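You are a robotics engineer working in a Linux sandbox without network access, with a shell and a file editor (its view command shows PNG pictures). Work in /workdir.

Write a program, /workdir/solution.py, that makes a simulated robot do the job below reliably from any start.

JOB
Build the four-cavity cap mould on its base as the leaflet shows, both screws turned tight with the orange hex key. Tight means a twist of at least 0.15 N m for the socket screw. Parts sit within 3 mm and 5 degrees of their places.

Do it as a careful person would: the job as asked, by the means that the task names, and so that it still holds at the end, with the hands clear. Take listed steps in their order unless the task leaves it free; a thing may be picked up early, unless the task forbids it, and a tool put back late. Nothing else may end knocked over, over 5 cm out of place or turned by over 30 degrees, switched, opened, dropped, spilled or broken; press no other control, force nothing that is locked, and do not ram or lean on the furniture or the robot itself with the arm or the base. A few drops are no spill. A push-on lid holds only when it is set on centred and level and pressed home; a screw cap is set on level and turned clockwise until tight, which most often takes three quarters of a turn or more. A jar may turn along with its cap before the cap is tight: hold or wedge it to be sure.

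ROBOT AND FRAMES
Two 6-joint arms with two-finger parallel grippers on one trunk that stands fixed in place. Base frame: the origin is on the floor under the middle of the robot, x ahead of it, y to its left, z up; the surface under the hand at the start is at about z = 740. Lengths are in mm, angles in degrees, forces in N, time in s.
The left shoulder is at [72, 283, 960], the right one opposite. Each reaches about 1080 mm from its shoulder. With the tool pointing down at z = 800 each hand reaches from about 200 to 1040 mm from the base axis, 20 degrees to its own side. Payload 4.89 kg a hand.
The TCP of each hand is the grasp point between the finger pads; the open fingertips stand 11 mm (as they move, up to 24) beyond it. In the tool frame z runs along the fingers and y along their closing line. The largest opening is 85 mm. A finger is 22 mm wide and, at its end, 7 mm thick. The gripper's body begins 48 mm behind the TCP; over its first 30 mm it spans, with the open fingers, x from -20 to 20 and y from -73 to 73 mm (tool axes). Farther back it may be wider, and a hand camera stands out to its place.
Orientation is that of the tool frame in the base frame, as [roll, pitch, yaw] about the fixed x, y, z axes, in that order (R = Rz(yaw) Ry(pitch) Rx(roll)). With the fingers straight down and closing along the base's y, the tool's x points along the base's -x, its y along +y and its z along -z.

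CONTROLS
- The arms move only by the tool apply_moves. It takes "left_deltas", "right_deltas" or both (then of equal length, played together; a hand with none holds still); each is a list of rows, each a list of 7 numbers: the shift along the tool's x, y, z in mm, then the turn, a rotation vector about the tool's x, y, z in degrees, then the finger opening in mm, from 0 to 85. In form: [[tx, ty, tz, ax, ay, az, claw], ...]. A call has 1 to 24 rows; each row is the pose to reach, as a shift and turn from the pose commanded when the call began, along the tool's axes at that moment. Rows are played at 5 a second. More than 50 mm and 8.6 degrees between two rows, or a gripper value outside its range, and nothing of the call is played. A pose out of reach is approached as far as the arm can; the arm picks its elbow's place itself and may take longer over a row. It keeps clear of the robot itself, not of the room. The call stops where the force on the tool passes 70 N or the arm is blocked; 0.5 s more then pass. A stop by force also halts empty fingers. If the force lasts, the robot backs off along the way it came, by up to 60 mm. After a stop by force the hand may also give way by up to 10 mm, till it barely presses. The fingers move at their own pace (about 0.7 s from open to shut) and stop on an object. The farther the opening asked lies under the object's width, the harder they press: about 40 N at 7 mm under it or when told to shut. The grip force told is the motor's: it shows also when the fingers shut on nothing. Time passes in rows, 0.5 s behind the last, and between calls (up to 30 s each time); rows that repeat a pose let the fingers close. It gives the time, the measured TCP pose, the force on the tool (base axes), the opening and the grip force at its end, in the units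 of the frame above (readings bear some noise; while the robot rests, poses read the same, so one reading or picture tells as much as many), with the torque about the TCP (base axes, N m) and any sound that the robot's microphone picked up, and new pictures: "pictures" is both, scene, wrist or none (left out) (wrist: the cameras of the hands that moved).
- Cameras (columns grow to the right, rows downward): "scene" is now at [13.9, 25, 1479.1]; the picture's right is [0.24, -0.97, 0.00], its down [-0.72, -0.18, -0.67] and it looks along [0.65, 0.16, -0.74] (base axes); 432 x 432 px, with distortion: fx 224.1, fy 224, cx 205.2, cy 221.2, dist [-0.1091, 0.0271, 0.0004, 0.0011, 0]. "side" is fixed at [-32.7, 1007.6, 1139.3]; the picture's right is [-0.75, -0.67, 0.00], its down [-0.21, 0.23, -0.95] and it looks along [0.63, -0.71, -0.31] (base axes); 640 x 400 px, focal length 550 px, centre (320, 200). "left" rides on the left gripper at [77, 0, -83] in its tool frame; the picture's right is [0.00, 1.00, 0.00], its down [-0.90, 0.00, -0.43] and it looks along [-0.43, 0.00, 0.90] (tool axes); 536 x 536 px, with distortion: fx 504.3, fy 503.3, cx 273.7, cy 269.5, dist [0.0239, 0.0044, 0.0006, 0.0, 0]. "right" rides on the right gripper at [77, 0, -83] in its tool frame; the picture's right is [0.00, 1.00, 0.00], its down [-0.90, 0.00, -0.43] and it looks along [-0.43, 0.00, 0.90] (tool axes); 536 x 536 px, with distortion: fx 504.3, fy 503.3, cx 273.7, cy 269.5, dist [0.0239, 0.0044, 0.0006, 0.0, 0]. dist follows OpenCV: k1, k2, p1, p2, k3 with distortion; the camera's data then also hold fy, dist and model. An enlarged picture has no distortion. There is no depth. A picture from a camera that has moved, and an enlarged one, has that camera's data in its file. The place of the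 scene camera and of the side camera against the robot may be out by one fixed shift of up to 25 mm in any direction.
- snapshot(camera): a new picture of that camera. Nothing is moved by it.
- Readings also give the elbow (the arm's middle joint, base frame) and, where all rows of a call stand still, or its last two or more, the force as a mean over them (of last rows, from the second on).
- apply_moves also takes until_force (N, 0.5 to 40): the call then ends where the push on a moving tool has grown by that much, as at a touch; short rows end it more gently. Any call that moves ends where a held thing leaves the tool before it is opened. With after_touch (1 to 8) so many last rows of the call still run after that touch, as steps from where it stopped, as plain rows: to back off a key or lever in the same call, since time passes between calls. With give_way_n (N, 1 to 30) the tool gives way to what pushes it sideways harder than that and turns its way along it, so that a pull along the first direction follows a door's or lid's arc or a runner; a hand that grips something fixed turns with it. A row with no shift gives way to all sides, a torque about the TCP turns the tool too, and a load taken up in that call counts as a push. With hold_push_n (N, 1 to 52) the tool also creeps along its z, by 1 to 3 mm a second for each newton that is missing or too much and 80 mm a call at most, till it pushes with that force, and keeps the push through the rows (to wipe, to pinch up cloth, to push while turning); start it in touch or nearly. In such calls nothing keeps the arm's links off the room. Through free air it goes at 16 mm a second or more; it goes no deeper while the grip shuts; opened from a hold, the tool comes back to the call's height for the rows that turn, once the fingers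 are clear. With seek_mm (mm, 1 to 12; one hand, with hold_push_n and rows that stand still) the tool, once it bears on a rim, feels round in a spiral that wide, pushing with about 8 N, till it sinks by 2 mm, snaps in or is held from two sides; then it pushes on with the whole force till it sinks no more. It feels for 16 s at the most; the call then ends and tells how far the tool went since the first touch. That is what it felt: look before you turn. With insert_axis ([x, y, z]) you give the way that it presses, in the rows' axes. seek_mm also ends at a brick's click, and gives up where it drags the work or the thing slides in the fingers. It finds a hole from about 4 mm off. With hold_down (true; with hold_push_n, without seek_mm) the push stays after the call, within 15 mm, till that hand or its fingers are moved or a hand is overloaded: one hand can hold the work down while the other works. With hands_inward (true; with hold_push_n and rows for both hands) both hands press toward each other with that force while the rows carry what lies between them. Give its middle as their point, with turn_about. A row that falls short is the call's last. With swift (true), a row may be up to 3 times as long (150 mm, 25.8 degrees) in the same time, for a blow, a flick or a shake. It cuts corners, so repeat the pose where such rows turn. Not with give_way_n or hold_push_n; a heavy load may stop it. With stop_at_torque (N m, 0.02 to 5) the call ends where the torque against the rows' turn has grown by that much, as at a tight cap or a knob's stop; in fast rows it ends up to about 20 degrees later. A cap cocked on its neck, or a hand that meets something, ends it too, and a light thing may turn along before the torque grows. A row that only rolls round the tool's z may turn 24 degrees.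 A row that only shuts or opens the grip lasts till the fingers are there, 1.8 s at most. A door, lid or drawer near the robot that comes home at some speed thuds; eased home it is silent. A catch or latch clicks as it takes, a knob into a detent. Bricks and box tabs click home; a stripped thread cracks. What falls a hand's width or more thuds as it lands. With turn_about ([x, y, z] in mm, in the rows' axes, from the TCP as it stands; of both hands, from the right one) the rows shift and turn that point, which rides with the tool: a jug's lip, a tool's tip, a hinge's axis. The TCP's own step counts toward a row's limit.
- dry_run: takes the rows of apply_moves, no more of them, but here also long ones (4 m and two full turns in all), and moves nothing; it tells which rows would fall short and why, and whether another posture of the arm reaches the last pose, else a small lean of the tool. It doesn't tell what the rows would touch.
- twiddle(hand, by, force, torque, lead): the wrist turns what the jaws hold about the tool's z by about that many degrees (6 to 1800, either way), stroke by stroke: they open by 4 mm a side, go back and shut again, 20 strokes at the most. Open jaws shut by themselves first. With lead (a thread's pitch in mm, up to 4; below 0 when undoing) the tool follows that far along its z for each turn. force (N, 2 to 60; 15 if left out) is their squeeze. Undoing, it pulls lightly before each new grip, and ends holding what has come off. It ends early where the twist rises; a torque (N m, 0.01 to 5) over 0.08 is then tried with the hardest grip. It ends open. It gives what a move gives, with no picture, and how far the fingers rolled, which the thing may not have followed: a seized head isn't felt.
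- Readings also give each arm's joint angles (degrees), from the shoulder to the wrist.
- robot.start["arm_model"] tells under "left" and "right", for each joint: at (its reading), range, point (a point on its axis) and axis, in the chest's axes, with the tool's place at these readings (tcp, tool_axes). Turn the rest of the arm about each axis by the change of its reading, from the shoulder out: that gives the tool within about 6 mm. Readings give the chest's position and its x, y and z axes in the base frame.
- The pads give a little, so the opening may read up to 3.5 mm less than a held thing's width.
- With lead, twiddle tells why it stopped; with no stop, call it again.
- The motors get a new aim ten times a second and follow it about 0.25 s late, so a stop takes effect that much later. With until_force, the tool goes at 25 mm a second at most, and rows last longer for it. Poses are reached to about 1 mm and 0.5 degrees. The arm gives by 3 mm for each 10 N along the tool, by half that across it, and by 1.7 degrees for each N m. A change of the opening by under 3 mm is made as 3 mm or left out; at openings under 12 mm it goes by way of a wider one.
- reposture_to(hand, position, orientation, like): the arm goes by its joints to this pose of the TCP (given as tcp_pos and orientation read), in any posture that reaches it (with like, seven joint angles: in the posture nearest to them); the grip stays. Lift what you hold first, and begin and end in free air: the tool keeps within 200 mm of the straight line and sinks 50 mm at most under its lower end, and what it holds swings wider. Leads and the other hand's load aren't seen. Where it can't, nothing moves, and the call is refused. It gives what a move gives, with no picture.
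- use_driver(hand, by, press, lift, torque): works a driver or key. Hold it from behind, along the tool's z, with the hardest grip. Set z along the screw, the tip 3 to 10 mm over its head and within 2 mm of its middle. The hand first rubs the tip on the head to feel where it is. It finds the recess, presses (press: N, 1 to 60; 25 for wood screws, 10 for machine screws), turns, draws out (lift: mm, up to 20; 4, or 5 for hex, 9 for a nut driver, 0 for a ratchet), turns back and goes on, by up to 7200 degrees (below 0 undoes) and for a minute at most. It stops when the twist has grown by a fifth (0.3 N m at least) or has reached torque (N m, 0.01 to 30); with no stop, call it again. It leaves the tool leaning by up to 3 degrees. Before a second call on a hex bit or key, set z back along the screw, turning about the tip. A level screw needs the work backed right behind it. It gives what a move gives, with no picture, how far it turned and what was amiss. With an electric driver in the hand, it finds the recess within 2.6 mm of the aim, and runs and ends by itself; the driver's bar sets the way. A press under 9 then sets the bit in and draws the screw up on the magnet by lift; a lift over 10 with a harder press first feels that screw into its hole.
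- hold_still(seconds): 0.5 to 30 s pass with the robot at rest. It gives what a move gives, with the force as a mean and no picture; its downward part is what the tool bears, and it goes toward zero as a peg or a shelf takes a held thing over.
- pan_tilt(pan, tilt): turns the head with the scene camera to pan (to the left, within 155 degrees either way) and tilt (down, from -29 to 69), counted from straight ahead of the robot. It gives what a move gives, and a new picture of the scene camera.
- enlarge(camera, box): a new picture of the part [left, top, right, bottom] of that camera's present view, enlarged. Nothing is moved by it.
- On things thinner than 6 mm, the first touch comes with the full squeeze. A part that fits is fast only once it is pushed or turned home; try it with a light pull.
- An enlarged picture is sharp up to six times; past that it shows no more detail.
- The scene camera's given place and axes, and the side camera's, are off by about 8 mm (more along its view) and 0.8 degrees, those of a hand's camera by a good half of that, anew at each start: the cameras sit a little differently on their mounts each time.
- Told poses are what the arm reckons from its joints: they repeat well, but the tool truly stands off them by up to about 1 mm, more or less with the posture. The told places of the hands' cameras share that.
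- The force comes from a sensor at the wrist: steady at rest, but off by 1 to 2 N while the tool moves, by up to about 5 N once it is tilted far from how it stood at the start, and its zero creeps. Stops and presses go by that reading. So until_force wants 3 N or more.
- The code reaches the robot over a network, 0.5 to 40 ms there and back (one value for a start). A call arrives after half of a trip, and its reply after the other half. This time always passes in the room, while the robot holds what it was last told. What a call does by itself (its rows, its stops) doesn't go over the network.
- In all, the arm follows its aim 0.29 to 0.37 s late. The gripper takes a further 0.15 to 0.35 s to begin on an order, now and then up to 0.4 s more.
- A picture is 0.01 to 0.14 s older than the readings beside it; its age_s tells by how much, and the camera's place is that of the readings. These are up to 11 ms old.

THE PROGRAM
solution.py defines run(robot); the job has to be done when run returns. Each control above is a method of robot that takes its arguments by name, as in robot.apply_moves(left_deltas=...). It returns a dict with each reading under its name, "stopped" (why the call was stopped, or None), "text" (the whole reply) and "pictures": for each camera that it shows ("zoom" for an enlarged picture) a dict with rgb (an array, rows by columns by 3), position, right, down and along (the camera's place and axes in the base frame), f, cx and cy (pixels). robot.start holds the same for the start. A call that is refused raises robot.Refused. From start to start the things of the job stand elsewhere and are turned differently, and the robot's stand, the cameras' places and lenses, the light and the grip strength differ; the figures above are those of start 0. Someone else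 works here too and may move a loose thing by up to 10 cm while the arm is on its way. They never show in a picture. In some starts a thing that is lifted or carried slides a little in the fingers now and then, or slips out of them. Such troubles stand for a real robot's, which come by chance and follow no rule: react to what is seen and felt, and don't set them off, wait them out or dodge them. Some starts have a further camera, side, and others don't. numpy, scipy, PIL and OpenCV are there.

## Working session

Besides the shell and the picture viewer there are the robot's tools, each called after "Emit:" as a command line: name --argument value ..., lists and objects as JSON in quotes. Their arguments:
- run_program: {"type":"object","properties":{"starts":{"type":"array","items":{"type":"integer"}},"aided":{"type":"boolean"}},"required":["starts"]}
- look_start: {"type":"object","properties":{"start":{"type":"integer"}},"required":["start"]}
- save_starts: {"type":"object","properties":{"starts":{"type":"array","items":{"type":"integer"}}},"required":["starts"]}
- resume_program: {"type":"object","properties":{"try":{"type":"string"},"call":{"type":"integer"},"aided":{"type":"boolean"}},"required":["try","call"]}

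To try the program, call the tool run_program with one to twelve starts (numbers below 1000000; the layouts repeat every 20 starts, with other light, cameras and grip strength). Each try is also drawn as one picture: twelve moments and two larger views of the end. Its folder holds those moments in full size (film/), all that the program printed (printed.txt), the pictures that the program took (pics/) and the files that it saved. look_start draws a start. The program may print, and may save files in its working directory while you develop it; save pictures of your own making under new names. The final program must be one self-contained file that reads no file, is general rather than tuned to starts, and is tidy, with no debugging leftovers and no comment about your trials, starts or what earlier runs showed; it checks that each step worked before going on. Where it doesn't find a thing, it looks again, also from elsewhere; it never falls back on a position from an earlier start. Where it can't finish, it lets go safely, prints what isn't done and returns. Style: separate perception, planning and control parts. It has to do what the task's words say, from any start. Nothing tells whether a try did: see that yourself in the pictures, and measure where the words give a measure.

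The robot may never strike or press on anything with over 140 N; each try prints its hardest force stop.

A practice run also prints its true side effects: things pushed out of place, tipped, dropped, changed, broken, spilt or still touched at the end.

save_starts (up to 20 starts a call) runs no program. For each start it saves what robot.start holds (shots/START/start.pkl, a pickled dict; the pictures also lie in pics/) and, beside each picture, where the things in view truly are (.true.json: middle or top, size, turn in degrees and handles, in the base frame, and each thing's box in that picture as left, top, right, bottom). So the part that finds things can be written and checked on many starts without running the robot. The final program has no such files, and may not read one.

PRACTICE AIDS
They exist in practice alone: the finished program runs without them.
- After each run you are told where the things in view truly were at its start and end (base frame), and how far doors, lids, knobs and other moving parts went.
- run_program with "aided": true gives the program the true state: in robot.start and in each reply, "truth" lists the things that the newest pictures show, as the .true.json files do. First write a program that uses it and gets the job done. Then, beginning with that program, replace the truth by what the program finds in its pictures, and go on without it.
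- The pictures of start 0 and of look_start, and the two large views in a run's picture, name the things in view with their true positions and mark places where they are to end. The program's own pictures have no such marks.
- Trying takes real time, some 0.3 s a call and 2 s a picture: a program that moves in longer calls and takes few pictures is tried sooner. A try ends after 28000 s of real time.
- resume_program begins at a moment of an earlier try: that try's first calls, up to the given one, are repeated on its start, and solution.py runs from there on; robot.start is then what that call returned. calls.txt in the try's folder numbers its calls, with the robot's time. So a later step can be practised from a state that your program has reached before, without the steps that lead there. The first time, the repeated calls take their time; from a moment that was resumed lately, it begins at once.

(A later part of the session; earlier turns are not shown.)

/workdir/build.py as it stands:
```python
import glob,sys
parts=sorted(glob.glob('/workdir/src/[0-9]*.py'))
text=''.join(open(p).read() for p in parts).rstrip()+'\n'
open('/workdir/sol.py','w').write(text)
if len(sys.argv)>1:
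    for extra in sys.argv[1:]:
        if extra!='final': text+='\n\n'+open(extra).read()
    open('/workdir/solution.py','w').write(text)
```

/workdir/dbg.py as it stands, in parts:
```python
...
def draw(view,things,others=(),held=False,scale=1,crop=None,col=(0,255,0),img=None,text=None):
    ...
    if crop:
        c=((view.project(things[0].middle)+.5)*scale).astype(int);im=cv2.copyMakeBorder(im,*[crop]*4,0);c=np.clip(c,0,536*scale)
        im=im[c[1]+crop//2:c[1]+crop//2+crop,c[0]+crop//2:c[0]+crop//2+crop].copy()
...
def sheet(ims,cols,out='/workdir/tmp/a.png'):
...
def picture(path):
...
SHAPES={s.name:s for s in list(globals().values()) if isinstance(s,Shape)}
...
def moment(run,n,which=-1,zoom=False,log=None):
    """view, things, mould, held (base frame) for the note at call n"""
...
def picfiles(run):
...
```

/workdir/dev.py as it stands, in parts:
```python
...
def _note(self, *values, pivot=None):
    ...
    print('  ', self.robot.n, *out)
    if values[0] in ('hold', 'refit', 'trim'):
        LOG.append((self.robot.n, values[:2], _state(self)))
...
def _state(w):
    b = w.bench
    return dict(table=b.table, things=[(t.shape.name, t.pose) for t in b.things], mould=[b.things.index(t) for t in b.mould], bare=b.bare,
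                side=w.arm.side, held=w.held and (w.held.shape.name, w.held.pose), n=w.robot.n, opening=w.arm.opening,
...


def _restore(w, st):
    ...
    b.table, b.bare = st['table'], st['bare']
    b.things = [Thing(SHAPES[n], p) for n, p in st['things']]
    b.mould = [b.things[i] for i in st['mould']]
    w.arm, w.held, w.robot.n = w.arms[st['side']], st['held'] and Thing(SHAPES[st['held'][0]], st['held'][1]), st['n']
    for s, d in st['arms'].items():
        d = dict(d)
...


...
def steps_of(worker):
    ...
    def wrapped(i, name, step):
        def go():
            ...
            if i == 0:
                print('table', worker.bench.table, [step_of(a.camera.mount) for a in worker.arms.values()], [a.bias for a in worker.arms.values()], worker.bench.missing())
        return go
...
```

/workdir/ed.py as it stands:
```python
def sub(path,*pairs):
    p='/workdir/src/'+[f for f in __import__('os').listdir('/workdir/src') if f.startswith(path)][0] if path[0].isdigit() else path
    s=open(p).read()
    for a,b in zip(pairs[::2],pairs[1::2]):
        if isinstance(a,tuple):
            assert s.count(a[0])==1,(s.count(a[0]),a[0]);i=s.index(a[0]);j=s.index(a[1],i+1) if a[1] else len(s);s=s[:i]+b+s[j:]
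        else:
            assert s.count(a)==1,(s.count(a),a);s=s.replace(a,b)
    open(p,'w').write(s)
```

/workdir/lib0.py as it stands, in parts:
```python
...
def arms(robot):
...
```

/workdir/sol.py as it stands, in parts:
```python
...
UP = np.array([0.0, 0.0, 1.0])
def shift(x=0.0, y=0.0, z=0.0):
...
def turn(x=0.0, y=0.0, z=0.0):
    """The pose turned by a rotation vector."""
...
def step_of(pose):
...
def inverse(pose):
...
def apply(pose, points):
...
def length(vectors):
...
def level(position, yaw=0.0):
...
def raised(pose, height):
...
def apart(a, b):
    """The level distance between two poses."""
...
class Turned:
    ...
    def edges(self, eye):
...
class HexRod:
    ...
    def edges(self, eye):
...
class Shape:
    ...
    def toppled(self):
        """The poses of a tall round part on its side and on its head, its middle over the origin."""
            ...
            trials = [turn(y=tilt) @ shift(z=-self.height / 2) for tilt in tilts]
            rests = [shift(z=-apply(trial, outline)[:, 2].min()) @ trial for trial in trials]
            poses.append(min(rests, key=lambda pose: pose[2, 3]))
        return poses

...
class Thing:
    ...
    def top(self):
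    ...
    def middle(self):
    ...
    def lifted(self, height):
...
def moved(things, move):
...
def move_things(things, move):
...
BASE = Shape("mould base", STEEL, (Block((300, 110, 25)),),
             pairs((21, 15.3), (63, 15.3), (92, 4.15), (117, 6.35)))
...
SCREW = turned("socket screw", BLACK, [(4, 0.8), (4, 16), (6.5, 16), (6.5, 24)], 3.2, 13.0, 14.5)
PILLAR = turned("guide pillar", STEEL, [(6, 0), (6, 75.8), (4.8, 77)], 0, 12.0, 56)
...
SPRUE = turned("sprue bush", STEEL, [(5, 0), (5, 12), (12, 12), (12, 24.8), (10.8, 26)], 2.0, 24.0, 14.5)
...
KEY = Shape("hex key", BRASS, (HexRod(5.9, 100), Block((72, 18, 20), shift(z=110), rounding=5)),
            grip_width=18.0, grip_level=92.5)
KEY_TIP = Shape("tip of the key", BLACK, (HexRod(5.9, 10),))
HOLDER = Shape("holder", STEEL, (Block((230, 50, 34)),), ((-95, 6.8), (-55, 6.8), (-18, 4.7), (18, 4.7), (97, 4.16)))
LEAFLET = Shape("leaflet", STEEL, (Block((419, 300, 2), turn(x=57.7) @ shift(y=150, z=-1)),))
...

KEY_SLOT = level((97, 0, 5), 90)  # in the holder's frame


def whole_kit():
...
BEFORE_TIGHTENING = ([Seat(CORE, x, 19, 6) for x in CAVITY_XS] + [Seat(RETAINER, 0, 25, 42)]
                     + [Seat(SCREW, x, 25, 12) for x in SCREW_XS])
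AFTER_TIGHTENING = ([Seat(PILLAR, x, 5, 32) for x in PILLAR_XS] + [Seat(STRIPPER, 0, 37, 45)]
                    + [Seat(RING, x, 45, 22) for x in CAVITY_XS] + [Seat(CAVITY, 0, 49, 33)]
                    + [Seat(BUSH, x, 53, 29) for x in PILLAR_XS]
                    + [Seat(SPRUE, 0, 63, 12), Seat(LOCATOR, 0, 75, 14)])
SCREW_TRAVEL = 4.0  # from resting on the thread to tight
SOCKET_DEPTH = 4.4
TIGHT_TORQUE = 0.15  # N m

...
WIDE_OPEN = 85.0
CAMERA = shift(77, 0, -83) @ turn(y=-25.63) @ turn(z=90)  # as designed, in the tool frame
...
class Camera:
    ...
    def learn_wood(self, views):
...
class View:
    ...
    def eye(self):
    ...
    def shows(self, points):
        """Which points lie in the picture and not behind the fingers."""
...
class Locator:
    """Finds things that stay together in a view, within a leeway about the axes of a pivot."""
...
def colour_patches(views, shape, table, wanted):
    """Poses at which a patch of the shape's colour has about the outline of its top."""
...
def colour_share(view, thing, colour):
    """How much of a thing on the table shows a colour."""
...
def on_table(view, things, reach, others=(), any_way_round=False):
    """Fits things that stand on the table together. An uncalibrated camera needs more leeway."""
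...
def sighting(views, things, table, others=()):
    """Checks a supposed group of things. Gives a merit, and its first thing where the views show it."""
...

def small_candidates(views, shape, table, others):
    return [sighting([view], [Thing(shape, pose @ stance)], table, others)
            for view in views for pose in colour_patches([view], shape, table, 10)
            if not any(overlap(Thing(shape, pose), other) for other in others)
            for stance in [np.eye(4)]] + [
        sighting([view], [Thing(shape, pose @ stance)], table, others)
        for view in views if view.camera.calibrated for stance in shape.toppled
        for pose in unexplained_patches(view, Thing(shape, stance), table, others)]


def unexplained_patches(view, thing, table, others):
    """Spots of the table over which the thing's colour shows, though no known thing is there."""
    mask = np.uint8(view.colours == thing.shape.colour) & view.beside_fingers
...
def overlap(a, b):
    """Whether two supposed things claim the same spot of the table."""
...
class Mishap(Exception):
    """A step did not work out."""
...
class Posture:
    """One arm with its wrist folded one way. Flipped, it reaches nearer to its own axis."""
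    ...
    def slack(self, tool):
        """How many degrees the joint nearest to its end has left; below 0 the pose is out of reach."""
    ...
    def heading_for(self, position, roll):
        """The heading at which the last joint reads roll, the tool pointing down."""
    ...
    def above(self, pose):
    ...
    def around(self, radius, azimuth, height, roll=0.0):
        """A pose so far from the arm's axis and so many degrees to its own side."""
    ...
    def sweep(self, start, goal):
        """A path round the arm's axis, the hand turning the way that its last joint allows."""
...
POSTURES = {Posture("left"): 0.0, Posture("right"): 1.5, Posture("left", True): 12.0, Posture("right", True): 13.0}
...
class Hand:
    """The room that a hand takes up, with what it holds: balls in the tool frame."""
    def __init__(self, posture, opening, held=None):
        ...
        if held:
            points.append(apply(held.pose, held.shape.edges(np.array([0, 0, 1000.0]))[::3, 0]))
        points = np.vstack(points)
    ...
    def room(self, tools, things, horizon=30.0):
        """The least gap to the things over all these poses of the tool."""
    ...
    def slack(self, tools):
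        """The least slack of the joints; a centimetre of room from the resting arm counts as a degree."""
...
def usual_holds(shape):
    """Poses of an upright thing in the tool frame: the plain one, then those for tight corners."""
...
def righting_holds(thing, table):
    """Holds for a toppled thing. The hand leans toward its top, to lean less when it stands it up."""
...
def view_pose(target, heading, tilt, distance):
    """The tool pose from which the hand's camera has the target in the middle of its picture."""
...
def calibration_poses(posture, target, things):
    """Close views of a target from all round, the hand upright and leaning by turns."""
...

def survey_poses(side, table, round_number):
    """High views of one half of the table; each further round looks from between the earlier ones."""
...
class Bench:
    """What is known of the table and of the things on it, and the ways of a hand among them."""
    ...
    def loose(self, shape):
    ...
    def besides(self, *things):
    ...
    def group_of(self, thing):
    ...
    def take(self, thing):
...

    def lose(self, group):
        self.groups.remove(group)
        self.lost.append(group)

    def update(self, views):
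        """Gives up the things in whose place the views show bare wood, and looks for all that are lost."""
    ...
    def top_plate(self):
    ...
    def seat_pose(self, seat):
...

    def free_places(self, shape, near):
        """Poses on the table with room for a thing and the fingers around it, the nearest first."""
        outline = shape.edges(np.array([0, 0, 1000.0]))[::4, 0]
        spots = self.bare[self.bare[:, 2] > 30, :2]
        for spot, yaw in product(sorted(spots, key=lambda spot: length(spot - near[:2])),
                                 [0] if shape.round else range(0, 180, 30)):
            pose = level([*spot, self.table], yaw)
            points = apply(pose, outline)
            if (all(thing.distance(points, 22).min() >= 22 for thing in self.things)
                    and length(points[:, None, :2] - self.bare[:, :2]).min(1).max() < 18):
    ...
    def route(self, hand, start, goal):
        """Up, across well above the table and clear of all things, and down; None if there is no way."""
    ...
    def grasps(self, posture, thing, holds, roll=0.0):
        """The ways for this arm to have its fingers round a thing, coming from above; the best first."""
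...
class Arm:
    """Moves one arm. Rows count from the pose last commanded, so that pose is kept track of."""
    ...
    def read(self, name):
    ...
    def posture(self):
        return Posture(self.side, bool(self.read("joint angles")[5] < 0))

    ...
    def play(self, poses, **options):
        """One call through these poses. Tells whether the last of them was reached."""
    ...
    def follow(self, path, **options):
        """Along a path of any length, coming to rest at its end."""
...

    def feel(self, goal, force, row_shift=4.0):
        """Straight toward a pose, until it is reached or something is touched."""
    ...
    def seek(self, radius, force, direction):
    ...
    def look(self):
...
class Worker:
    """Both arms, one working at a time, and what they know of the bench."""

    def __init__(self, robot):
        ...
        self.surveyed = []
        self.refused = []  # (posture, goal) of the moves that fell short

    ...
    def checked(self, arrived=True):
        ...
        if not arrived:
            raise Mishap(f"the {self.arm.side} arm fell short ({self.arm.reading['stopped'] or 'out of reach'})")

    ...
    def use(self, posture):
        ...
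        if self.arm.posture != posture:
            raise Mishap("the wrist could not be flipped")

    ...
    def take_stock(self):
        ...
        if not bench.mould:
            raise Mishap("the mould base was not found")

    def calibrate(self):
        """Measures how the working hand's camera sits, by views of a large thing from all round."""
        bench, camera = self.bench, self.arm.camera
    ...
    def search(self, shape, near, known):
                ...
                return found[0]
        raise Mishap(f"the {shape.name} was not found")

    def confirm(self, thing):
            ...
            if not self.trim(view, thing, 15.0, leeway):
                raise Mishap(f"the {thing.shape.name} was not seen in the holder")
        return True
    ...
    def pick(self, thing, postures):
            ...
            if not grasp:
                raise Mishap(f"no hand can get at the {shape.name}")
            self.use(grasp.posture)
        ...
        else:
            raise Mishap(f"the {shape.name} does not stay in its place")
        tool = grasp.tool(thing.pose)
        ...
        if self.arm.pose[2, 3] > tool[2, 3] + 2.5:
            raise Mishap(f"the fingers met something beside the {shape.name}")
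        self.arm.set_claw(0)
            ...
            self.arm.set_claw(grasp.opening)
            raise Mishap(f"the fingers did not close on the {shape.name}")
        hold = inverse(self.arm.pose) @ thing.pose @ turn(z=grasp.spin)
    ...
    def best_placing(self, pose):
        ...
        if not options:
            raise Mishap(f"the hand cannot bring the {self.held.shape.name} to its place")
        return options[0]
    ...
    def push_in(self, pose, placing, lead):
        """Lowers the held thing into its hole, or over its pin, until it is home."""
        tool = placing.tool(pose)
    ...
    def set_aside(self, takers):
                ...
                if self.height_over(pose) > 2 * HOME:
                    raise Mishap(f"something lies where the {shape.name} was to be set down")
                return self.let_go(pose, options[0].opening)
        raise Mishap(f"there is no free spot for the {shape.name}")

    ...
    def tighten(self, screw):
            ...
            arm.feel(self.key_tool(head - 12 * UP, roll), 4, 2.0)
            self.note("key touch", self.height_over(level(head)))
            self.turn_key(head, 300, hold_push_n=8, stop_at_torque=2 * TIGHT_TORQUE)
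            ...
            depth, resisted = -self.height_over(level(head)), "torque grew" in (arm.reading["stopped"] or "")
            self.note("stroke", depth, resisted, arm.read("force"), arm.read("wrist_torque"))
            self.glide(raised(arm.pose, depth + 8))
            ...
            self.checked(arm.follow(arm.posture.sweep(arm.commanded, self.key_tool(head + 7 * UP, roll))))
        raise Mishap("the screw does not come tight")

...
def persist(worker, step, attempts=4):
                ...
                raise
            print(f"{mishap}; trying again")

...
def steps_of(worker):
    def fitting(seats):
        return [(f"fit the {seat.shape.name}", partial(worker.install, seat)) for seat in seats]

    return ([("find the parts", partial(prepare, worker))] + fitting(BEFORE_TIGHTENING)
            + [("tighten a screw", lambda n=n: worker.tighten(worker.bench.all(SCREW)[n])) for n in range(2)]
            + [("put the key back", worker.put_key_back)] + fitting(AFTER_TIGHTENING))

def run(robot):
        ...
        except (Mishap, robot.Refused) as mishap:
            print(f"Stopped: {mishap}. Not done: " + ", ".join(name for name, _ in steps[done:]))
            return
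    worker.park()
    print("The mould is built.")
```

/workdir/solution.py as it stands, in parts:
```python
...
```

```bash
cd /workdir && cat > tmp/e2.py <<'E'
import sys; sys.path.insert(0,'/workdir')
from ed import sub
sub('20',
('            rests = [shift','        return poses'),'''            rest = max(trials, key=lambda trial: apply(trial, outline)[:, 2].min())
            poses.append(raised(rest, -apply(rest, outline)[:, 2].min()))
''')
sub('30',('def small_candidates','def unexplained_patches'),'''def small_candidates(views, shape, table, others):
    candidates = []
    for view in views:
        poses = colour_patches([view], shape, table, 10)
        for stance in shape.toppled if view.camera.calibrated else []:
            poses += [spot @ stance for spot in unexplained_patches(view, Thing(shape, stance), table, others)]
        candidates += [sighting([view], [Thing(shape, pose)], table, others) for pose in poses
                       if not any(overlap(Thing(shape, pose), other) for other in others)]
    return candidates


''')
sub('dev.py',
"    return dict(table=b.table, things=[(t.shape.name, t.pose) for t in b.things], mould=[b.things.index(t) for t in b.mould], bare=b.bare,",
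"    return dict(table=b.table, things=[(t.shape.name, t.pose) for t in b.things], mould=[b.things.index(t) for t in b.mould if t in b.things], bare=b.bare,\n                groups=[[(t.shape.name, t.pose) for t in g] for g in b.groups], lost=[[(t.shape.name, t.pose) for t in g] for g in b.lost],",
("    b.things = [Thing(SHAPES","    for s, d in"),'''    if 'groups' in st:
        b.groups, b.lost = [[[Thing(SHAPES[n], p) for n, p in g] for g in st[k]] for k in ('groups', 'lost')]
    else:
        things = [Thing(SHAPES[n], p) for n, p in st['things']]
        mould = [things[i] for i in st['mould']]
        holder = [t for t in things if t.shape is HOLDER] + [t for t in things if t.shape in (PILLAR, SPRUE, KEY) and t not in mould]
        b.groups, b.lost = [mould, holder] + [[t] for t in things if t not in mould + holder], []
    b.mould, b.holder = [next(g for g in b.groups + b.lost if g[0].shape is s) for s in (BASE, HOLDER)]
    w.arm, w.held = w.arms[st['side']], st['held'] and Thing(SHAPES[st['held'][0]], st['held'][1])
    w.robot.n += st['n']
''',
"worker.bench.missing())","[g[0].shape.name for g in worker.bench.lost])",
"('hold', 'refit', 'trim')","('hold', 'refit', 'trim', 'tip', 'update')")
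E
python3 tmp/e2.py
cat > src/60_skills.py <<'E'
# ======================================================================================
# Skills: looking and handling, each step checked
# ======================================================================================

SEEN = 0.45  # the least edge support of a thing that counts as found
GLIMPSED = 0.3  # the same for a thing that has been felt, too
HOME = 1.5  # how near to its level a part must come to count as seated
STROKE = 300.0  # of the key, in degrees; its flats then stand as before


class Worker:
    """Both arms, one working at a time, and what they know of the bench."""

    def __init__(self, robot):
        self.robot, self.bench = robot, Bench()
        self.arms = {side: Arm(robot, side) for side in ("left", "right")}
        self.arm = self.arms["left"]
        self.held = None  # a thing, its pose in the tool frame
        self.surveyed, self.rounds = [], 0

    # ---- getting about ----

    def hand(self):
        return Hand(self.arm.posture, self.arm.opening if self.held else self.arm.claw, self.held)

    def travel(self, goal):
        path = self.bench.route(self.hand(), self.arm.commanded, goal)
        arrived = bool(path) and self.arm.follow(path)
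        self.check_grip()
        if not arrived:
            self.bench.refused.append((self.arm.posture, goal))
            raise Mishap(f"the {self.arm.side} arm " + ("fell short" if path else "has no clear way"))

    def glide(self, goal):
        arrived = self.arm.glide(goal)
        self.check_grip()
        if not arrived:
            raise Mishap(f"the {self.arm.side} arm fell short")

    def feel(self, goal, force, row_shift=2.0):
        self.arm.feel(goal, force, row_shift)
        self.check_grip()

    def check_grip(self):
        if self.held and self.arm.opening < 4:
            thing, self.held = self.held, None
            self.bench.lost.append([thing])
            raise Mishap(f"the {thing.shape.name} slipped out of the fingers")

    def park(self):
        self.travel(self.arm.posture.around(400, 62, self.bench.table + 330))

    def use(self, posture):
        if posture.side != self.arm.side:
            self.park()
            self.arm = self.arms[posture.side]
        for radius, roll in product((330, 400), (90, -90)):
            if self.arm.posture != posture:
                self.travel(self.arm.posture.around(radius, 10, self.bench.table + 200, roll))
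                with suppress(self.robot.Refused):
                    self.arm.flip_wrist()
        if self.arm.posture != posture:
            raise Mishap("the wrist could not be flipped")

    # ---- finding things ----

    def views_from(self, tools):
        views = []
        for tool in tools:
            with suppress(Mishap):
                self.travel(tool)
                if not self.held and self.arm.claw < WIDE_OPEN:
                    self.arm.set_claw(WIDE_OPEN)
                views.append(self.arm.look())
        return views

    def survey(self):
        """Looks over the whole table with both hands, each time from other places."""
        views = []
        for side in sorted(self.arms, key=lambda side: side == self.arm.side):
            self.use(Posture(side))
            own_views = self.views_from(survey_poses(side, self.bench.table, self.rounds))
            if self.arm.camera.wood is None:
                self.arm.camera.learn_wood(own_views)
            views += own_views
        self.rounds += 1
        return views

    def take_stock(self):
        for _ in range(3):
            if self.bench.lost:
                self.surveyed += self.survey()
                self.bench.update(self.surveyed)
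        if self.bench.mould in self.bench.lost:
            raise Mishap("the mould base was not found")
        for side in ("right", "left"):
            if not self.arms[side].camera.calibrated:
                self.use(Posture(side))
                self.calibrate()

    def calibrate(self):
        """Measures how the working hand's camera sits, by views of a large thing from all round."""
        bench, camera = self.bench, self.arm.camera
        choices = [calibration_poses(self.arm.posture, group[0].top, bench.things)
                   for group in (bench.mould, bench.holder) if group in bench.groups]
        views = [view for view in self.surveyed if view.camera is camera] + self.views_from(max(choices, key=len))
        landmarks = [group for group in bench.groups if group[0].shape is not LEAFLET]
        for group, move in zip(landmarks, calibrate(camera, views, [group[0] for group in landmarks])):
            move_things(group, move)
        bench.table = bench.mould[0].pose[2, 3]

    def look_over(self, spot):
        """Looks at the table around a spot from two sides, and everywhere if something is still lost."""
        bench = self.bench
        if views := self.views_from(overview_poses(self.hand(), np.r_[spot[:2], bench.table], bench.things)):
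            bench.update(views)
            self.note("update", [group[0].shape.name for group in bench.lost])
        if bench.lost:
            bench.update(self.survey())
            self.note("update", [group[0].shape.name for group in bench.lost])

    def obstacles(self, view, things):
        return self.bench.besides(*things) + (moved([self.held], view.tool) if self.held else [])

    def refit(self, view, group, reach):
        """Updates a group that stands on the table, or gives it up as lost."""
        fit = on_table(view, group, reach, self.obstacles(view, group))
        first = moved(group, fit.move)[0]
        self.note("refit", first.shape.name, fit)
        if fit.support < SEEN or (first.shape.round and colour_share(view, first, first.shape.colour) < 0.3):
            self.bench.lose(group)
            raise Mishap(f"the {first.shape.name} is not where it was")
        move_things(group, fit.move)

    def trim(self, view, thing, leeway, least=SEEN):
        """Updates a thing that has a little play in its seat. Tells whether it was seen."""
        pivot = thing.pose @ shift(z=min(15.0, thing.shape.height))
        fit = Locator(view, [thing], pivot, leeway, self.obstacles(view, [thing])).best()
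        self.note("trim", thing.shape.name, fit)
        if fit.support >= SEEN:
            move_things([thing], fit.move)
        return fit.support >= least

    def confirm(self, thing):
        """Updates a thing that is about to be picked up, and what carries it."""
        view, group = self.arm.look(), self.bench.group_of(thing)
        self.refit(view, group, 10.0)
        if thing is not group[0] and not self.trim(view, thing, PLAY_IN_HOLDER[thing.shape]):
            raise Mishap(f"the {thing.shape.name} was not seen in the holder")

    def check_mould(self, view):
        bench = self.bench
        self.refit(view, bench.mould, 4.0)
        if bench.top_plate().shape is not BASE:
            self.trim(view, bench.top_plate(), [1.5, 1.5, 0, 0, 0, 0.6])

    def check_hold(self, view=None):
        """Measures how the held part sits in the fingers. Tells how far its foot has slid or swung."""
        held, shape = self.held, self.held.shape
        if shape.round:
            view = self.arm.look_closer(apply(self.arm.pose, held.middle), np.hypot(shape.radius, shape.height / 2) + 14)
        view = view or self.arm.look()
        pivot, yaw = view.tool @ shift(*apply(held.pose, shape.waist)), 0 if shape.round else 1
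        near, far = [Locator(view, moved([held], view.tool), pivot, leeway, self.bench.things, held=True).best()
                     for leeway in ([1.5, 1, 0.5, 1, 2, yaw], [8, 1, 10, 1, 32, yaw])]
        fit = far if far.support > near.support + 0.08 else near
        self.note("hold", shape.name, near, far, pivot=pivot)
        if fit.support < GLIMPSED:
            raise Mishap(f"the {shape.name} was not made out in the fingers")
        before, held.pose = held.pose, inverse(view.tool) @ fit.move @ view.tool @ held.pose
        return length((held.pose - before)[:3, 3])

    # ---- picking up and setting down ----

    def best_grasp(self, thing, postures):
        holds = usual_holds(thing.shape) if thing.upright else righting_holds(thing, self.bench.table)
        options = [grasp for posture in postures for grasp in self.bench.grasps(posture, thing, holds)[:1]]
        return min(options, default=None, key=lambda grasp: grasp.cost + (grasp.posture != self.arm.posture))

    def approach(self, thing, postures):
        """Brings the open fingers just above a thing, looking on the way. Gives the grasp."""
        shape = thing.shape
        clear = 6 + (shape.height - shape.grip_level if thing.upright else 2 * (thing.middle[2] - self.bench.table))
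        for _ in range(3):
            grasp, expected = self.best_grasp(thing, postures), thing.pose
            if not grasp:
                raise Mishap(f"no hand can get at the {shape.name}")
            self.use(grasp.posture)
            self.arm.claw = grasp.opening
            self.travel(grasp.tool(raised(thing.pose, clear + (40 if shape.round else 60))))
            self.confirm(thing)
            if apart(thing.pose, expected) < 6:
                expected = thing.pose
                self.feel(grasp.tool(thing.lifted(clear)), 6, 4.0)
                self.confirm(thing)
                if apart(thing.pose, expected) < 3:
                    return grasp
        raise Mishap(f"the {shape.name} does not stay in its place")

    def pick(self, thing, postures):
        grasp, shape = self.approach(thing, postures), thing.shape
        tool = grasp.tool(thing.pose)
        self.feel(tool, 6, 4.0)
        if self.arm.pose[2, 3] > tool[2, 3] + 2.5:
            self.bench.refused.append((grasp.posture, tool))
            raise Mishap(f"the fingers met something beside the {shape.name}")
        self.arm.set_claw(0)
        if abs(self.arm.opening - shape.grip_width + 0.7) > 2.5:
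            self.arm.set_claw(grasp.opening)
            raise Mishap(f"the fingers did not close on the {shape.name}")
        hold = inverse(self.arm.pose) @ thing.pose @ turn(z=grasp.spin)
        self.bench.take(thing)
        self.held = Thing(shape, shift(*(hold - grasp.hold)[:3, 3] * [1, 0, 1]) @ grasp.hold)
        self.glide(grasp.tool(thing.lifted(45)))

    def placings(self, posture, shape, hold, pose):
        options = self.bench.grasps(posture, Thing(shape, pose), [hold], self.arm.read("joint angles")[6])
        return sorted(options, key=lambda grasp: grasp.cost + 3 * (grasp.spin % 180 != 0))

    def best_placing(self, pose):
        options = self.placings(self.arm.posture, self.held.shape, self.held.pose, pose)
        if not options:
            raise Mishap(f"the hand cannot bring the {self.held.shape.name} to its place")
        return options[0]

    def holding_at(self, pose, height=0.0):
        """The tool pose that has the held thing so high above a pose."""
        return raised(pose, height) @ inverse(self.held.pose)

    def height_over(self, pose):
        return (self.arm.pose @ self.held.pose)[2, 3] - pose[2, 3]

    def let_go(self, pose, opening, group):
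        """Opens the fingers and rises clear. The thing joins a group on the bench."""
        thing, self.held = Thing(self.held.shape, pose), None
        self.bench.add(thing, group)
        self.arm.set_claw(opening)
        self.arm.glide(raised(self.arm.commanded, thing.shape.height - thing.shape.grip_level + 55))
        return thing

    def push_in(self, pose, lead, slide):
        """Lowers the held thing into its hole, or over its pin, until it is home."""
        name = self.held.shape.name
        self.glide(self.holding_at(pose, max(self.height_over(pose), lead + 5)))
        self.glide(self.holding_at(pose, lead + 5))
        self.feel(self.holding_at(pose, -3), 6)
        self.note("touch", self.height_over(pose))
        try:
            for radius in (3, 4, 5):
                if self.height_over(pose) > HOME:
                    if slide() > 2.0:
                        raise Mishap(f"the {name} has slid in the fingers")
                    self.arm.seek(radius, 15, -UP)
                    self.check_grip()
                    self.note("seek", self.height_over(pose), (self.arm.pose - self.holding_at(pose))[:2, 3])
            if not -2.5 < (gap := self.height_over(pose)) < HOME:
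                raise Mishap(f"the {name} stopped {gap:.1f} mm from its level")
        except Mishap:
            self.glide(raised(self.arm.commanded, lead + 10))
            raise

    def set_aside(self, takers):
        """Sets the held part on a free spot where one of these postures can take it, upright if it can."""
        shape = self.held.shape
        stance = np.eye(4) if self.held.tilt > 90 else shape.toppled[0]
        for spot in self.bench.free_places(Thing(shape, stance), self.arm.pose[:3, 3]):
            options = self.placings(self.arm.posture, shape, self.held.pose, spot @ stance)
            if options and any(posture.slack(posture.above(spot)) > 10 for posture in takers):
                break
        else:
            raise Mishap(f"there is no free spot for the {shape.name}")
        pose = spot @ stance @ turn(z=options[0].spin)
        self.travel(self.holding_at(pose, 70))
        with suppress(Mishap):
            self.check_hold()
        self.glide(self.holding_at(pose, 55))
        self.feel(self.holding_at(pose, 12), 4, 4.0)
        if self.height_over(pose) > 15:
            raise Mishap(f"something lies where the {shape.name} was to be set down")
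        self.feel(self.holding_at(pose, -4), 3, 1.0)
        return self.let_go(pose, options[0].opening, [])

    def put_down(self):
        if self.held and self.held.shape is KEY:
            self.put_key_back()
        elif self.held:
            self.set_aside(POSTURES)

    # ---- fitting parts ----

    def nearest(self, shape):
        if not self.bench.loose(shape):
            raise Mishap(f"the {shape.name} was not found")
        return min(self.bench.loose(shape), key=lambda thing: apart(thing.pose, self.arm.pose))

    def fetch(self, seat):
        """Picks up a loose part for the seat, upright and with an arm that can take it there."""
        shape, pose = seat.shape, self.bench.seat_pose(seat)
        able = [posture for posture in POSTURES if self.placings(posture, shape, usual_holds(shape)[0], pose)]
        thing = self.nearest(shape)
        for _ in range(2):
            if not (thing.upright and self.best_grasp(thing, able)):
                self.pick(thing, POSTURES)
                thing = self.set_aside(able)
        self.pick(thing, able)

    def install(self, seat):
        bench, shape = self.bench, seat.shape
        if not self.held:
            self.fetch(seat)
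        placing = self.best_placing(bench.seat_pose(seat))
        self.travel(lookout(self.hand(), placing.tool(raised(bench.seat_pose(seat), seat.lead + 35)), shape, bench.things))
        view = self.arm.look()
        self.check_hold(view)
        self.check_mould(view)
        pose = bench.seat_pose(seat) @ turn(z=placing.spin)
        self.push_in(pose, seat.lead, self.check_hold)
        thing = self.let_go(pose, placing.opening, bench.mould)
        view = self.arm.look_closer(thing.top, shape.radius + 15) if shape.round else self.arm.look()
        if not self.trim(view, thing, [2, 2, 0, 0, 0, 0 if shape.round else 1], GLIMPSED):
            bench.take(thing)
            bench.lost.append([thing])
            raise Mishap(f"the {shape.name} is not seen in its place")

    # ---- the key ----

    def sight_key(self):
        """Measures in which direction the key's tip shows. Tells how far off it was thought to be."""
        view = self.arm.look_closer((self.arm.pose @ self.held.pose)[:3, 3], 22)
        tip = Thing(KEY_TIP, view.tool @ self.held.pose)
        near, far = [Locator(view, [tip], tip.pose, [reach, 3, 0, 0, 0, 0], held=True).best() for reach in (3, 15)]
        fit = far if far.support > near.support + 0.08 else near
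        self.note("tip", near, far, pivot=tip.pose)
        if fit.support < SEEN:
            raise Mishap("the key's tip was not made out")
        self.held.pose = inverse(view.tool) @ fit.move @ tip.pose
        return apart(fit.move @ tip.pose, tip.pose)

    def gauge_key(self, spot):
        """Finds how the key sits in the fingers: its tip by sight and by touching a spot, then its lean."""
        held = self.held
        self.sight_key()
        self.glide(self.holding_at(spot, 20))
        self.feel(self.holding_at(spot, -10), 4)
        ray = (held.pose - CAMERA @ self.arm.camera.mount)[:3, 3]
        self.note("gauge", self.height_over(spot))
        held.pose = shift(*ray * self.height_over(spot) / ray[2]) @ held.pose
        self.glide(raised(self.arm.pose, 25))
        view = self.arm.look()
        fit = Locator(view, moved([held], view.tool), view.tool @ held.pose, [0, 0, 0, 1, 10, 1], held=True).best()
        self.note("hold", fit, pivot=view.tool @ held.pose)
        held.pose = inverse(view.tool) @ fit.move @ view.tool @ held.pose
        self.note("key", step_of(turn(y=180) @ held.pose))

    def turn_key(self, tip):
        """One clockwise stroke about the upright through the tip. Tells whether the twist stopped it."""
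        for _ in range(2):
            start = shift(*-tip) @ self.arm.commanded
            self.arm.play([level(tip, -share * STROKE / 2) @ start for share in np.arange(1, 19) / 18],
                          hold_push_n=8, stop_at_torque=2 * TIGHT_TORQUE)
            self.check_grip()
            if self.arm.reading["stopped"]:
                return "torque" in self.arm.reading["stopped"]
        return False

    def tighten(self, number):
        bench = self.bench
        if not self.held:
            self.pick(self.nearest(KEY), [posture for posture in POSTURES if not posture.flipped])
        arm, screw = self.arm, [thing for thing in bench.mould if thing.shape is SCREW][number]
        heading = arm.posture.heading_for(screw.top, STROKE / 2 * arm.posture.outward)
        self.travel(self.holding_at(level(screw.top, heading), 45))
        self.check_mould(arm.look())
        plate = bench.top_plate()
        beside = [*(screw.top + 18 * plate.pose[:3, 1])[:2], plate.top[2]]
        self.gauge_key(level(beside, heading))
        aims = [np.zeros(3)] + [apply(turn(z=angle), [0.9, 0, 0]) for angle in (0, 120, 240, 60, 180, 300)]
        for _ in range(16):
            self.glide(self.holding_at(level(screw.top, heading), 12))
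            if self.sight_key() > 1.0:
                raise Mishap("the key has slid in the fingers")
            self.trim(arm.look_closer(screw.top, 22), screw, [2, 2, 0, 0, 0, 0])
            head = level(screw.top + aims[0], heading)
            self.glide(self.holding_at(head, 4))
            self.feel(self.holding_at(head, -SOCKET_DEPTH - 3), 4)
            self.note("key touch", self.height_over(head), aims[0])
            resisted = self.turn_key(head[:3, 3])
            depth = -self.height_over(head)
            self.note("stroke", depth, self.height_over(level(plate.top)), resisted, arm.read("force"), arm.read("wrist_torque"))
            self.glide(raised(arm.pose, depth + 12))
            if depth > SOCKET_DEPTH + PITCH + HOME:
                raise Mishap("the key went past the screw")
            if depth > SOCKET_DEPTH - 0.5:
                screw.pose = raised(screw.pose, SOCKET_DEPTH - depth)
                if resisted and screw.top[2] - plate.top[2] < SCREW_HEAD + HOME:
                    return
            elif depth < 2.0:
                aims.append(aims.pop(0))
            arm.follow(arm.posture.sweep(arm.commanded, self.holding_at(level(screw.top, heading), 12)))
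        raise Mishap("the screw does not come tight")

    def put_key_back(self):
        bench, holder = self.bench, self.bench.holder[0]
        if not self.held and self.nearest(KEY) in bench.holder:
            return
        placing = self.best_placing(holder.pose @ KEY_SLOT)
        self.travel(placing.tool(raised(holder.pose @ KEY_SLOT, 75)) @ shift(x=-15))
        self.refit(self.arm.look(), bench.holder, 6.0)
        self.gauge_key(raised(holder.pose @ KEY_SLOT, 29) @ shift(x=14) @ turn(z=placing.spin))
        pose = holder.pose @ KEY_SLOT @ turn(z=placing.spin)
        self.push_in(pose, 29, self.sight_key)
        self.let_go(pose, placing.opening, bench.holder)

    def note(self, *values, **named):
        pass


E
cat > src/70_job.py <<'E'
# ======================================================================================
# The job
# ======================================================================================

ATTEMPTS = 8


def persist(worker, step):
    """Repeats a step until it has worked. At every other attempt a held thing is taken afresh."""
    for attempt in range(ATTEMPTS):
        try:
            if attempt and (attempt % 2 == 0 or worker.bench.mould in worker.bench.lost):
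                worker.put_down()
            if attempt and not worker.held:
                worker.look_over(worker.arm.pose[:3, 3])
            return step()
        except Mishap as mishap:
            if attempt == ATTEMPTS - 1:
                raise
            print(f"{mishap}; trying again")


def steps_of(worker):
    def fitting(seats):
        return [(f"fit the {seat.shape.name}", partial(worker.install, seat)) for seat in seats]

    return ([("find the parts", worker.take_stock)] + fitting(BEFORE_TIGHTENING)
            + [("tighten a screw", partial(worker.tighten, number)) for number in range(2)]
            + [("put the key back", worker.put_key_back)] + fitting(AFTER_TIGHTENING))


def run(robot):
    worker = Worker(robot)
    steps = steps_of(worker)
    try:
        while steps:
            persist(worker, steps[0][1])
            del steps[0]
    except (Mishap, robot.Refused) as mishap:
        print(f"Stopped: {mishap}. Not done: " + ", ".join(name for name, _ in steps))
    else:
        print("The mould is built.")
    with suppress(Mishap, robot.Refused):
        worker.put_down()
        worker.park()
E
cat > tmp/e3.py <<'E'
import sys; sys.path.insert(0,'/workdir')
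from ed import sub
sub('20',
"  # in the holder's frame\n","  # in the holder's frame\nPLAY_IN_HOLDER = {PILLAR: [1, 1, 0, 4, 4, 0], KEY: [1, 1, 0, 4, 4, 8], SPRUE: [2, 2, 0, 0, 0, 0]}\n",
('SCREW_TRAVEL =','TIGHT_TORQUE'),'SCREW_HEAD, SOCKET_DEPTH, PITCH = 8.0, 4.4, 1.25\n')
sub('40',
'def survey_poses','''def overview_poses(hand, target, things):
    """Two views of the table around a target, from different sides."""
    poses = []
    for rolls in ((60, 120, 0), (-60, -120)):
        trials = [view_pose(target, hand.posture.heading_for(target, roll), 15, distance)
                  for distance in (330, 400, 270) for roll in rolls]
        poses += [tool for tool in trials if hand.slack([tool]) > 3 and hand.room([tool], things, 50) >= 50][:1]
    return poses


def lookout(hand, above, shape, things):
    """A pose beside the one above a seat, from which the camera sees past the held part."""
    asides = [above @ shift(x=-20)] if shape.round else [above @ shift(y=side * 65) for side in (-1, 1)]
    best = max(asides, key=lambda tool: min(hand.room([tool], things), 5 * hand.slack([tool])))
    while hand.room([best], things) < 12:
        best = raised(best, 10)
    return best


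def survey_poses''',
'    def lose(self, group):','''    def add(self, thing, group):
        group.append(thing)
        if group not in self.groups:
            self.groups.append(group)

    def lose(self, group):''',
'''        self.groups.remove(group)
        self.lost.append(group)
''','''        if group in self.groups:
            self.groups.remove(group)
            self.lost.append(group)
''',
'    def free_places(self, shape, near):','    def free_places(self, thing, near):',
'        outline = shape.edges(np.array([0, 0, 1000.0]))[::4, 0]','        outline = apply(thing.pose, thing.shape.edges(1000 * UP)[::4, 0])',
'[0] if shape.round else range(0, 180, 30)','[0] if thing.shape.round else range(0, 180, 30)',
'all(thing.distance(points, 22).min() >= 22 for thing in self.things)','all(other.distance(points, 22).min() >= 22 for other in self.things)',
'edges(np.array([0, 0, 1000.0]))[::3','edges(1000 * UP)[::3')
sub('50','def feel(self, goal, force, row_shift=4.0):','def feel(self, goal, force, row_shift):')
E
python3 tmp/e3.py && python3 build.py dev.py && python3 -m pyflakes sol.py; cat > tmp/t3.py <<'E'
import sys; sys.path.insert(0,'/workdir')
from dbg import *
ims=[]
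for run,n,ref in (('020_start27',177,177),('020_start27',207,177),('020_start1',161,161),('020_start1',203,161),('020_start1',239,161),('020_start1',254,161)):
    v,things,mould,held=moment(run,n,zoom=True)
    v0,_,_,h0=moment(run,ref,0,zoom=True)
    tip=Thing(KEY_TIP,v.tool@inverse(v0.tool)@h0[0].pose)
    for reach in (3,15):
        t=time.time();f=Locator(v,[tip],tip.pose,[reach,3,0,0,0,0],held=True).best()
        print(run,n,reach,'%.2f'%f.support,f.count,step_of(inverse(tip.pose)@f.move@tip.pose),'%.2f'%(time.time()-t))
    ims.append(draw(v,moved([tip],f.move),held=True,scale=1.01,crop=260))
sheet(ims,6)
E
python3 tmp/t3.py
```

```text
020_start27 177 3 0.91 43 [ 1.17 -0.89  0.   -0.   -0.    0.  ] 0.08
020_start27 177 15 0.91 43 [ 1.17 -0.89  0.   -0.   -0.    0.  ] 0.05
python3.13: No module named pyflakes
Traceback (most recent call last):
  File "/workdir/tmp/t3.py", line 11, in <module>
    ims.append(draw(v,moved([tip],f.move),held=True,scale=1.01,crop=260))
               ~~~~^^^^^^^^^^^^^^^^^^^^^^^^^^^^^^^^^^^^^^^^^^^^^^^^^^^^^
  File "/workdir/dbg.py", line 11, in draw
    im=im[c[1]+crop//2:c[1]+crop//2+crop,c[0]+crop//2:c[0]+crop//2+crop].copy()
       ~~^^^^^^^^^^^^^^^^^^^^^^^^^^^^^^^^^^^^^^^^^^^^^^^^^^^^^^^^^^^^^^^
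TypeError: slice indices must be integers or None or have an __index__ method
```

View /workdir/tmp/a.png

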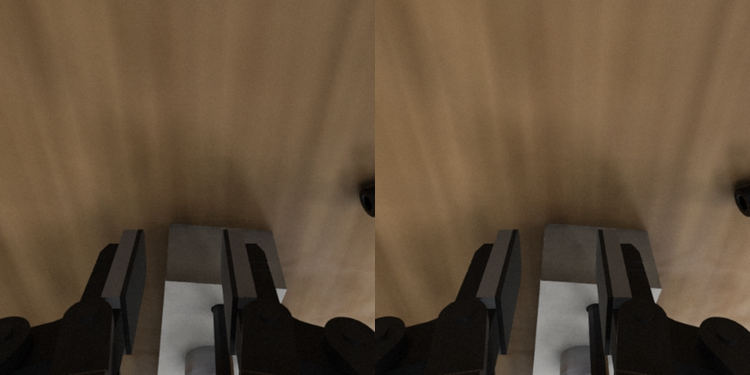

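```bash
cd /workdir && sed -i 's/c=np.clip(c,0,536\*scale)/c=np.clip(c,0,int(536*scale))/' dbg.py && python3 tmp/t3.py
```

```text
020_start27 177 3 0.91 43 [ 1.17 -0.89  0.   -0.   -0.    0.  ] 0.09
020_start27 177 15 0.91 43 [ 1.17 -0.89  0.   -0.   -0.    0.  ] 0.05
020_start27 207 3 0.69 43 [-3.18 -0.01  0.    0.   -0.    0.  ] 0.10
020_start27 207 15 0.93 43 [-4.99  0.07  0.   -0.    0.    0.  ] 0.06
020_start1 161 3 0.88 44 [ 1.44 -0.89  0.   -0.   -0.    0.  ] 0.07
020_start1 161 15 0.88 44 [ 1.44 -0.89  0.   -0.   -0.    0.  ] 0.04
020_start1 203 3 0.86 44 [ 2.11 -0.18  0.    0.   -0.    0.  ] 0.05
020_start1 203 15 0.86 44 [ 2.11 -0.19  0.    0.   -0.    0.  ] 0.04
020_start1 239 3 0.90 44 [ 3.86  0.06  0.    0.   -0.    0.  ] 0.05
020_start1 239 15 0.90 45 [ 3.86  0.05  0.    0.   -0.    0.  ] 0.04
020_start1 254 3 0.89 44 [ 4.03 -0.2   0.    0.   -0.    0.  ] 0.05
020_start1 254 15 0.89 45 [ 4.04 -0.22  0.    0.   -0.    0.  ] 0.04
```

View /workdir/tmp/a.png

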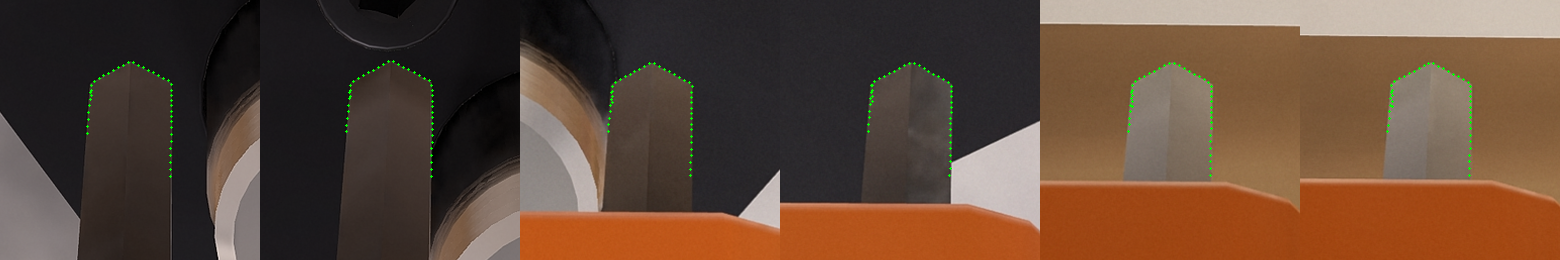

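```bash
cd /workdir && python3 - <<'E'
from ed import sub
sub('40',('    else:\n        variants = [(offset','    return [inverse'),'''    elif shape is KEY:  # leaning a little, so that the camera sees the tip past the handle
        variants = [(0, -3), (-10, -3)]
    else:
        variants = [(0, 0), (15, 0), (-15, 0)]
''')
E
python3 build.py dev.py; cat > tmp/t4.py <<'E'
import sys; sys.path.insert(0,'/workdir')
from dbg import *
ims=[]
for run,n in (('020_start28',127),('020_start27',145),('020_start22',142)):
    v,things,mould,held=moment(run,n,0,zoom=True)
    v.rgb=np.clip(255*(v.rgb/255.)**.5,0,255).astype(np.uint8)
    ims.append(draw(v,held,held=True,scale=1.5,crop=400))
for n in (142,145,147):
    v,things,mould,held=moment('020_start28',142 if n==145 else n)
    if n==145:
        v=View(picture([p for k,p in picfiles('020_start28') if k==145][0]),v.camera,85)
    known=[t for t in things if not (t.shape is SCREW and t not in mould)]
    t=time.time()
    c=small_candidates([v],SCREW,739.83,known)
    print(n,time.time()-t,[(round(m,2),round(t.tilt),t.middle.round(1),round(bearing(t.pose[:2,2]))) for m,t in c if m>.3])
    ims.append(draw(v,[max(c,key=lambda e:e[0])[1]],scale=3,crop=400))
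sheet(ims,3)
E
python3 tmp/t4.py
```

```text
142 0.9700350761413574 [(np.float64(0.33), 0, array([ 439.1, -160.1,  752.2]), 0), (np.float64(0.61), 81, array([ 425.6, -152.5,  745.7]), 17)]
145 2.3174989223480225 [(np.float64(0.65), 0, array([ 433.5, -149.5,  752.2]), 0), (np.float64(0.42), 0, array([ 430.8, -150.4,  752.2]), 0), (np.float64(0.62), 81, array([ 425.3, -152.2,  745.7]), 16)]
147 0.8005979061126709 [(np.float64(0.31), 0, array([ 425.9, -156.1,  752.2]), 0), (np.float64(0.49), 81, array([ 425.5, -152.5,  745.7]), 18), (np.float64(0.32), 180, array([ 428.2, -152.6,  751.4]), -46)]
```

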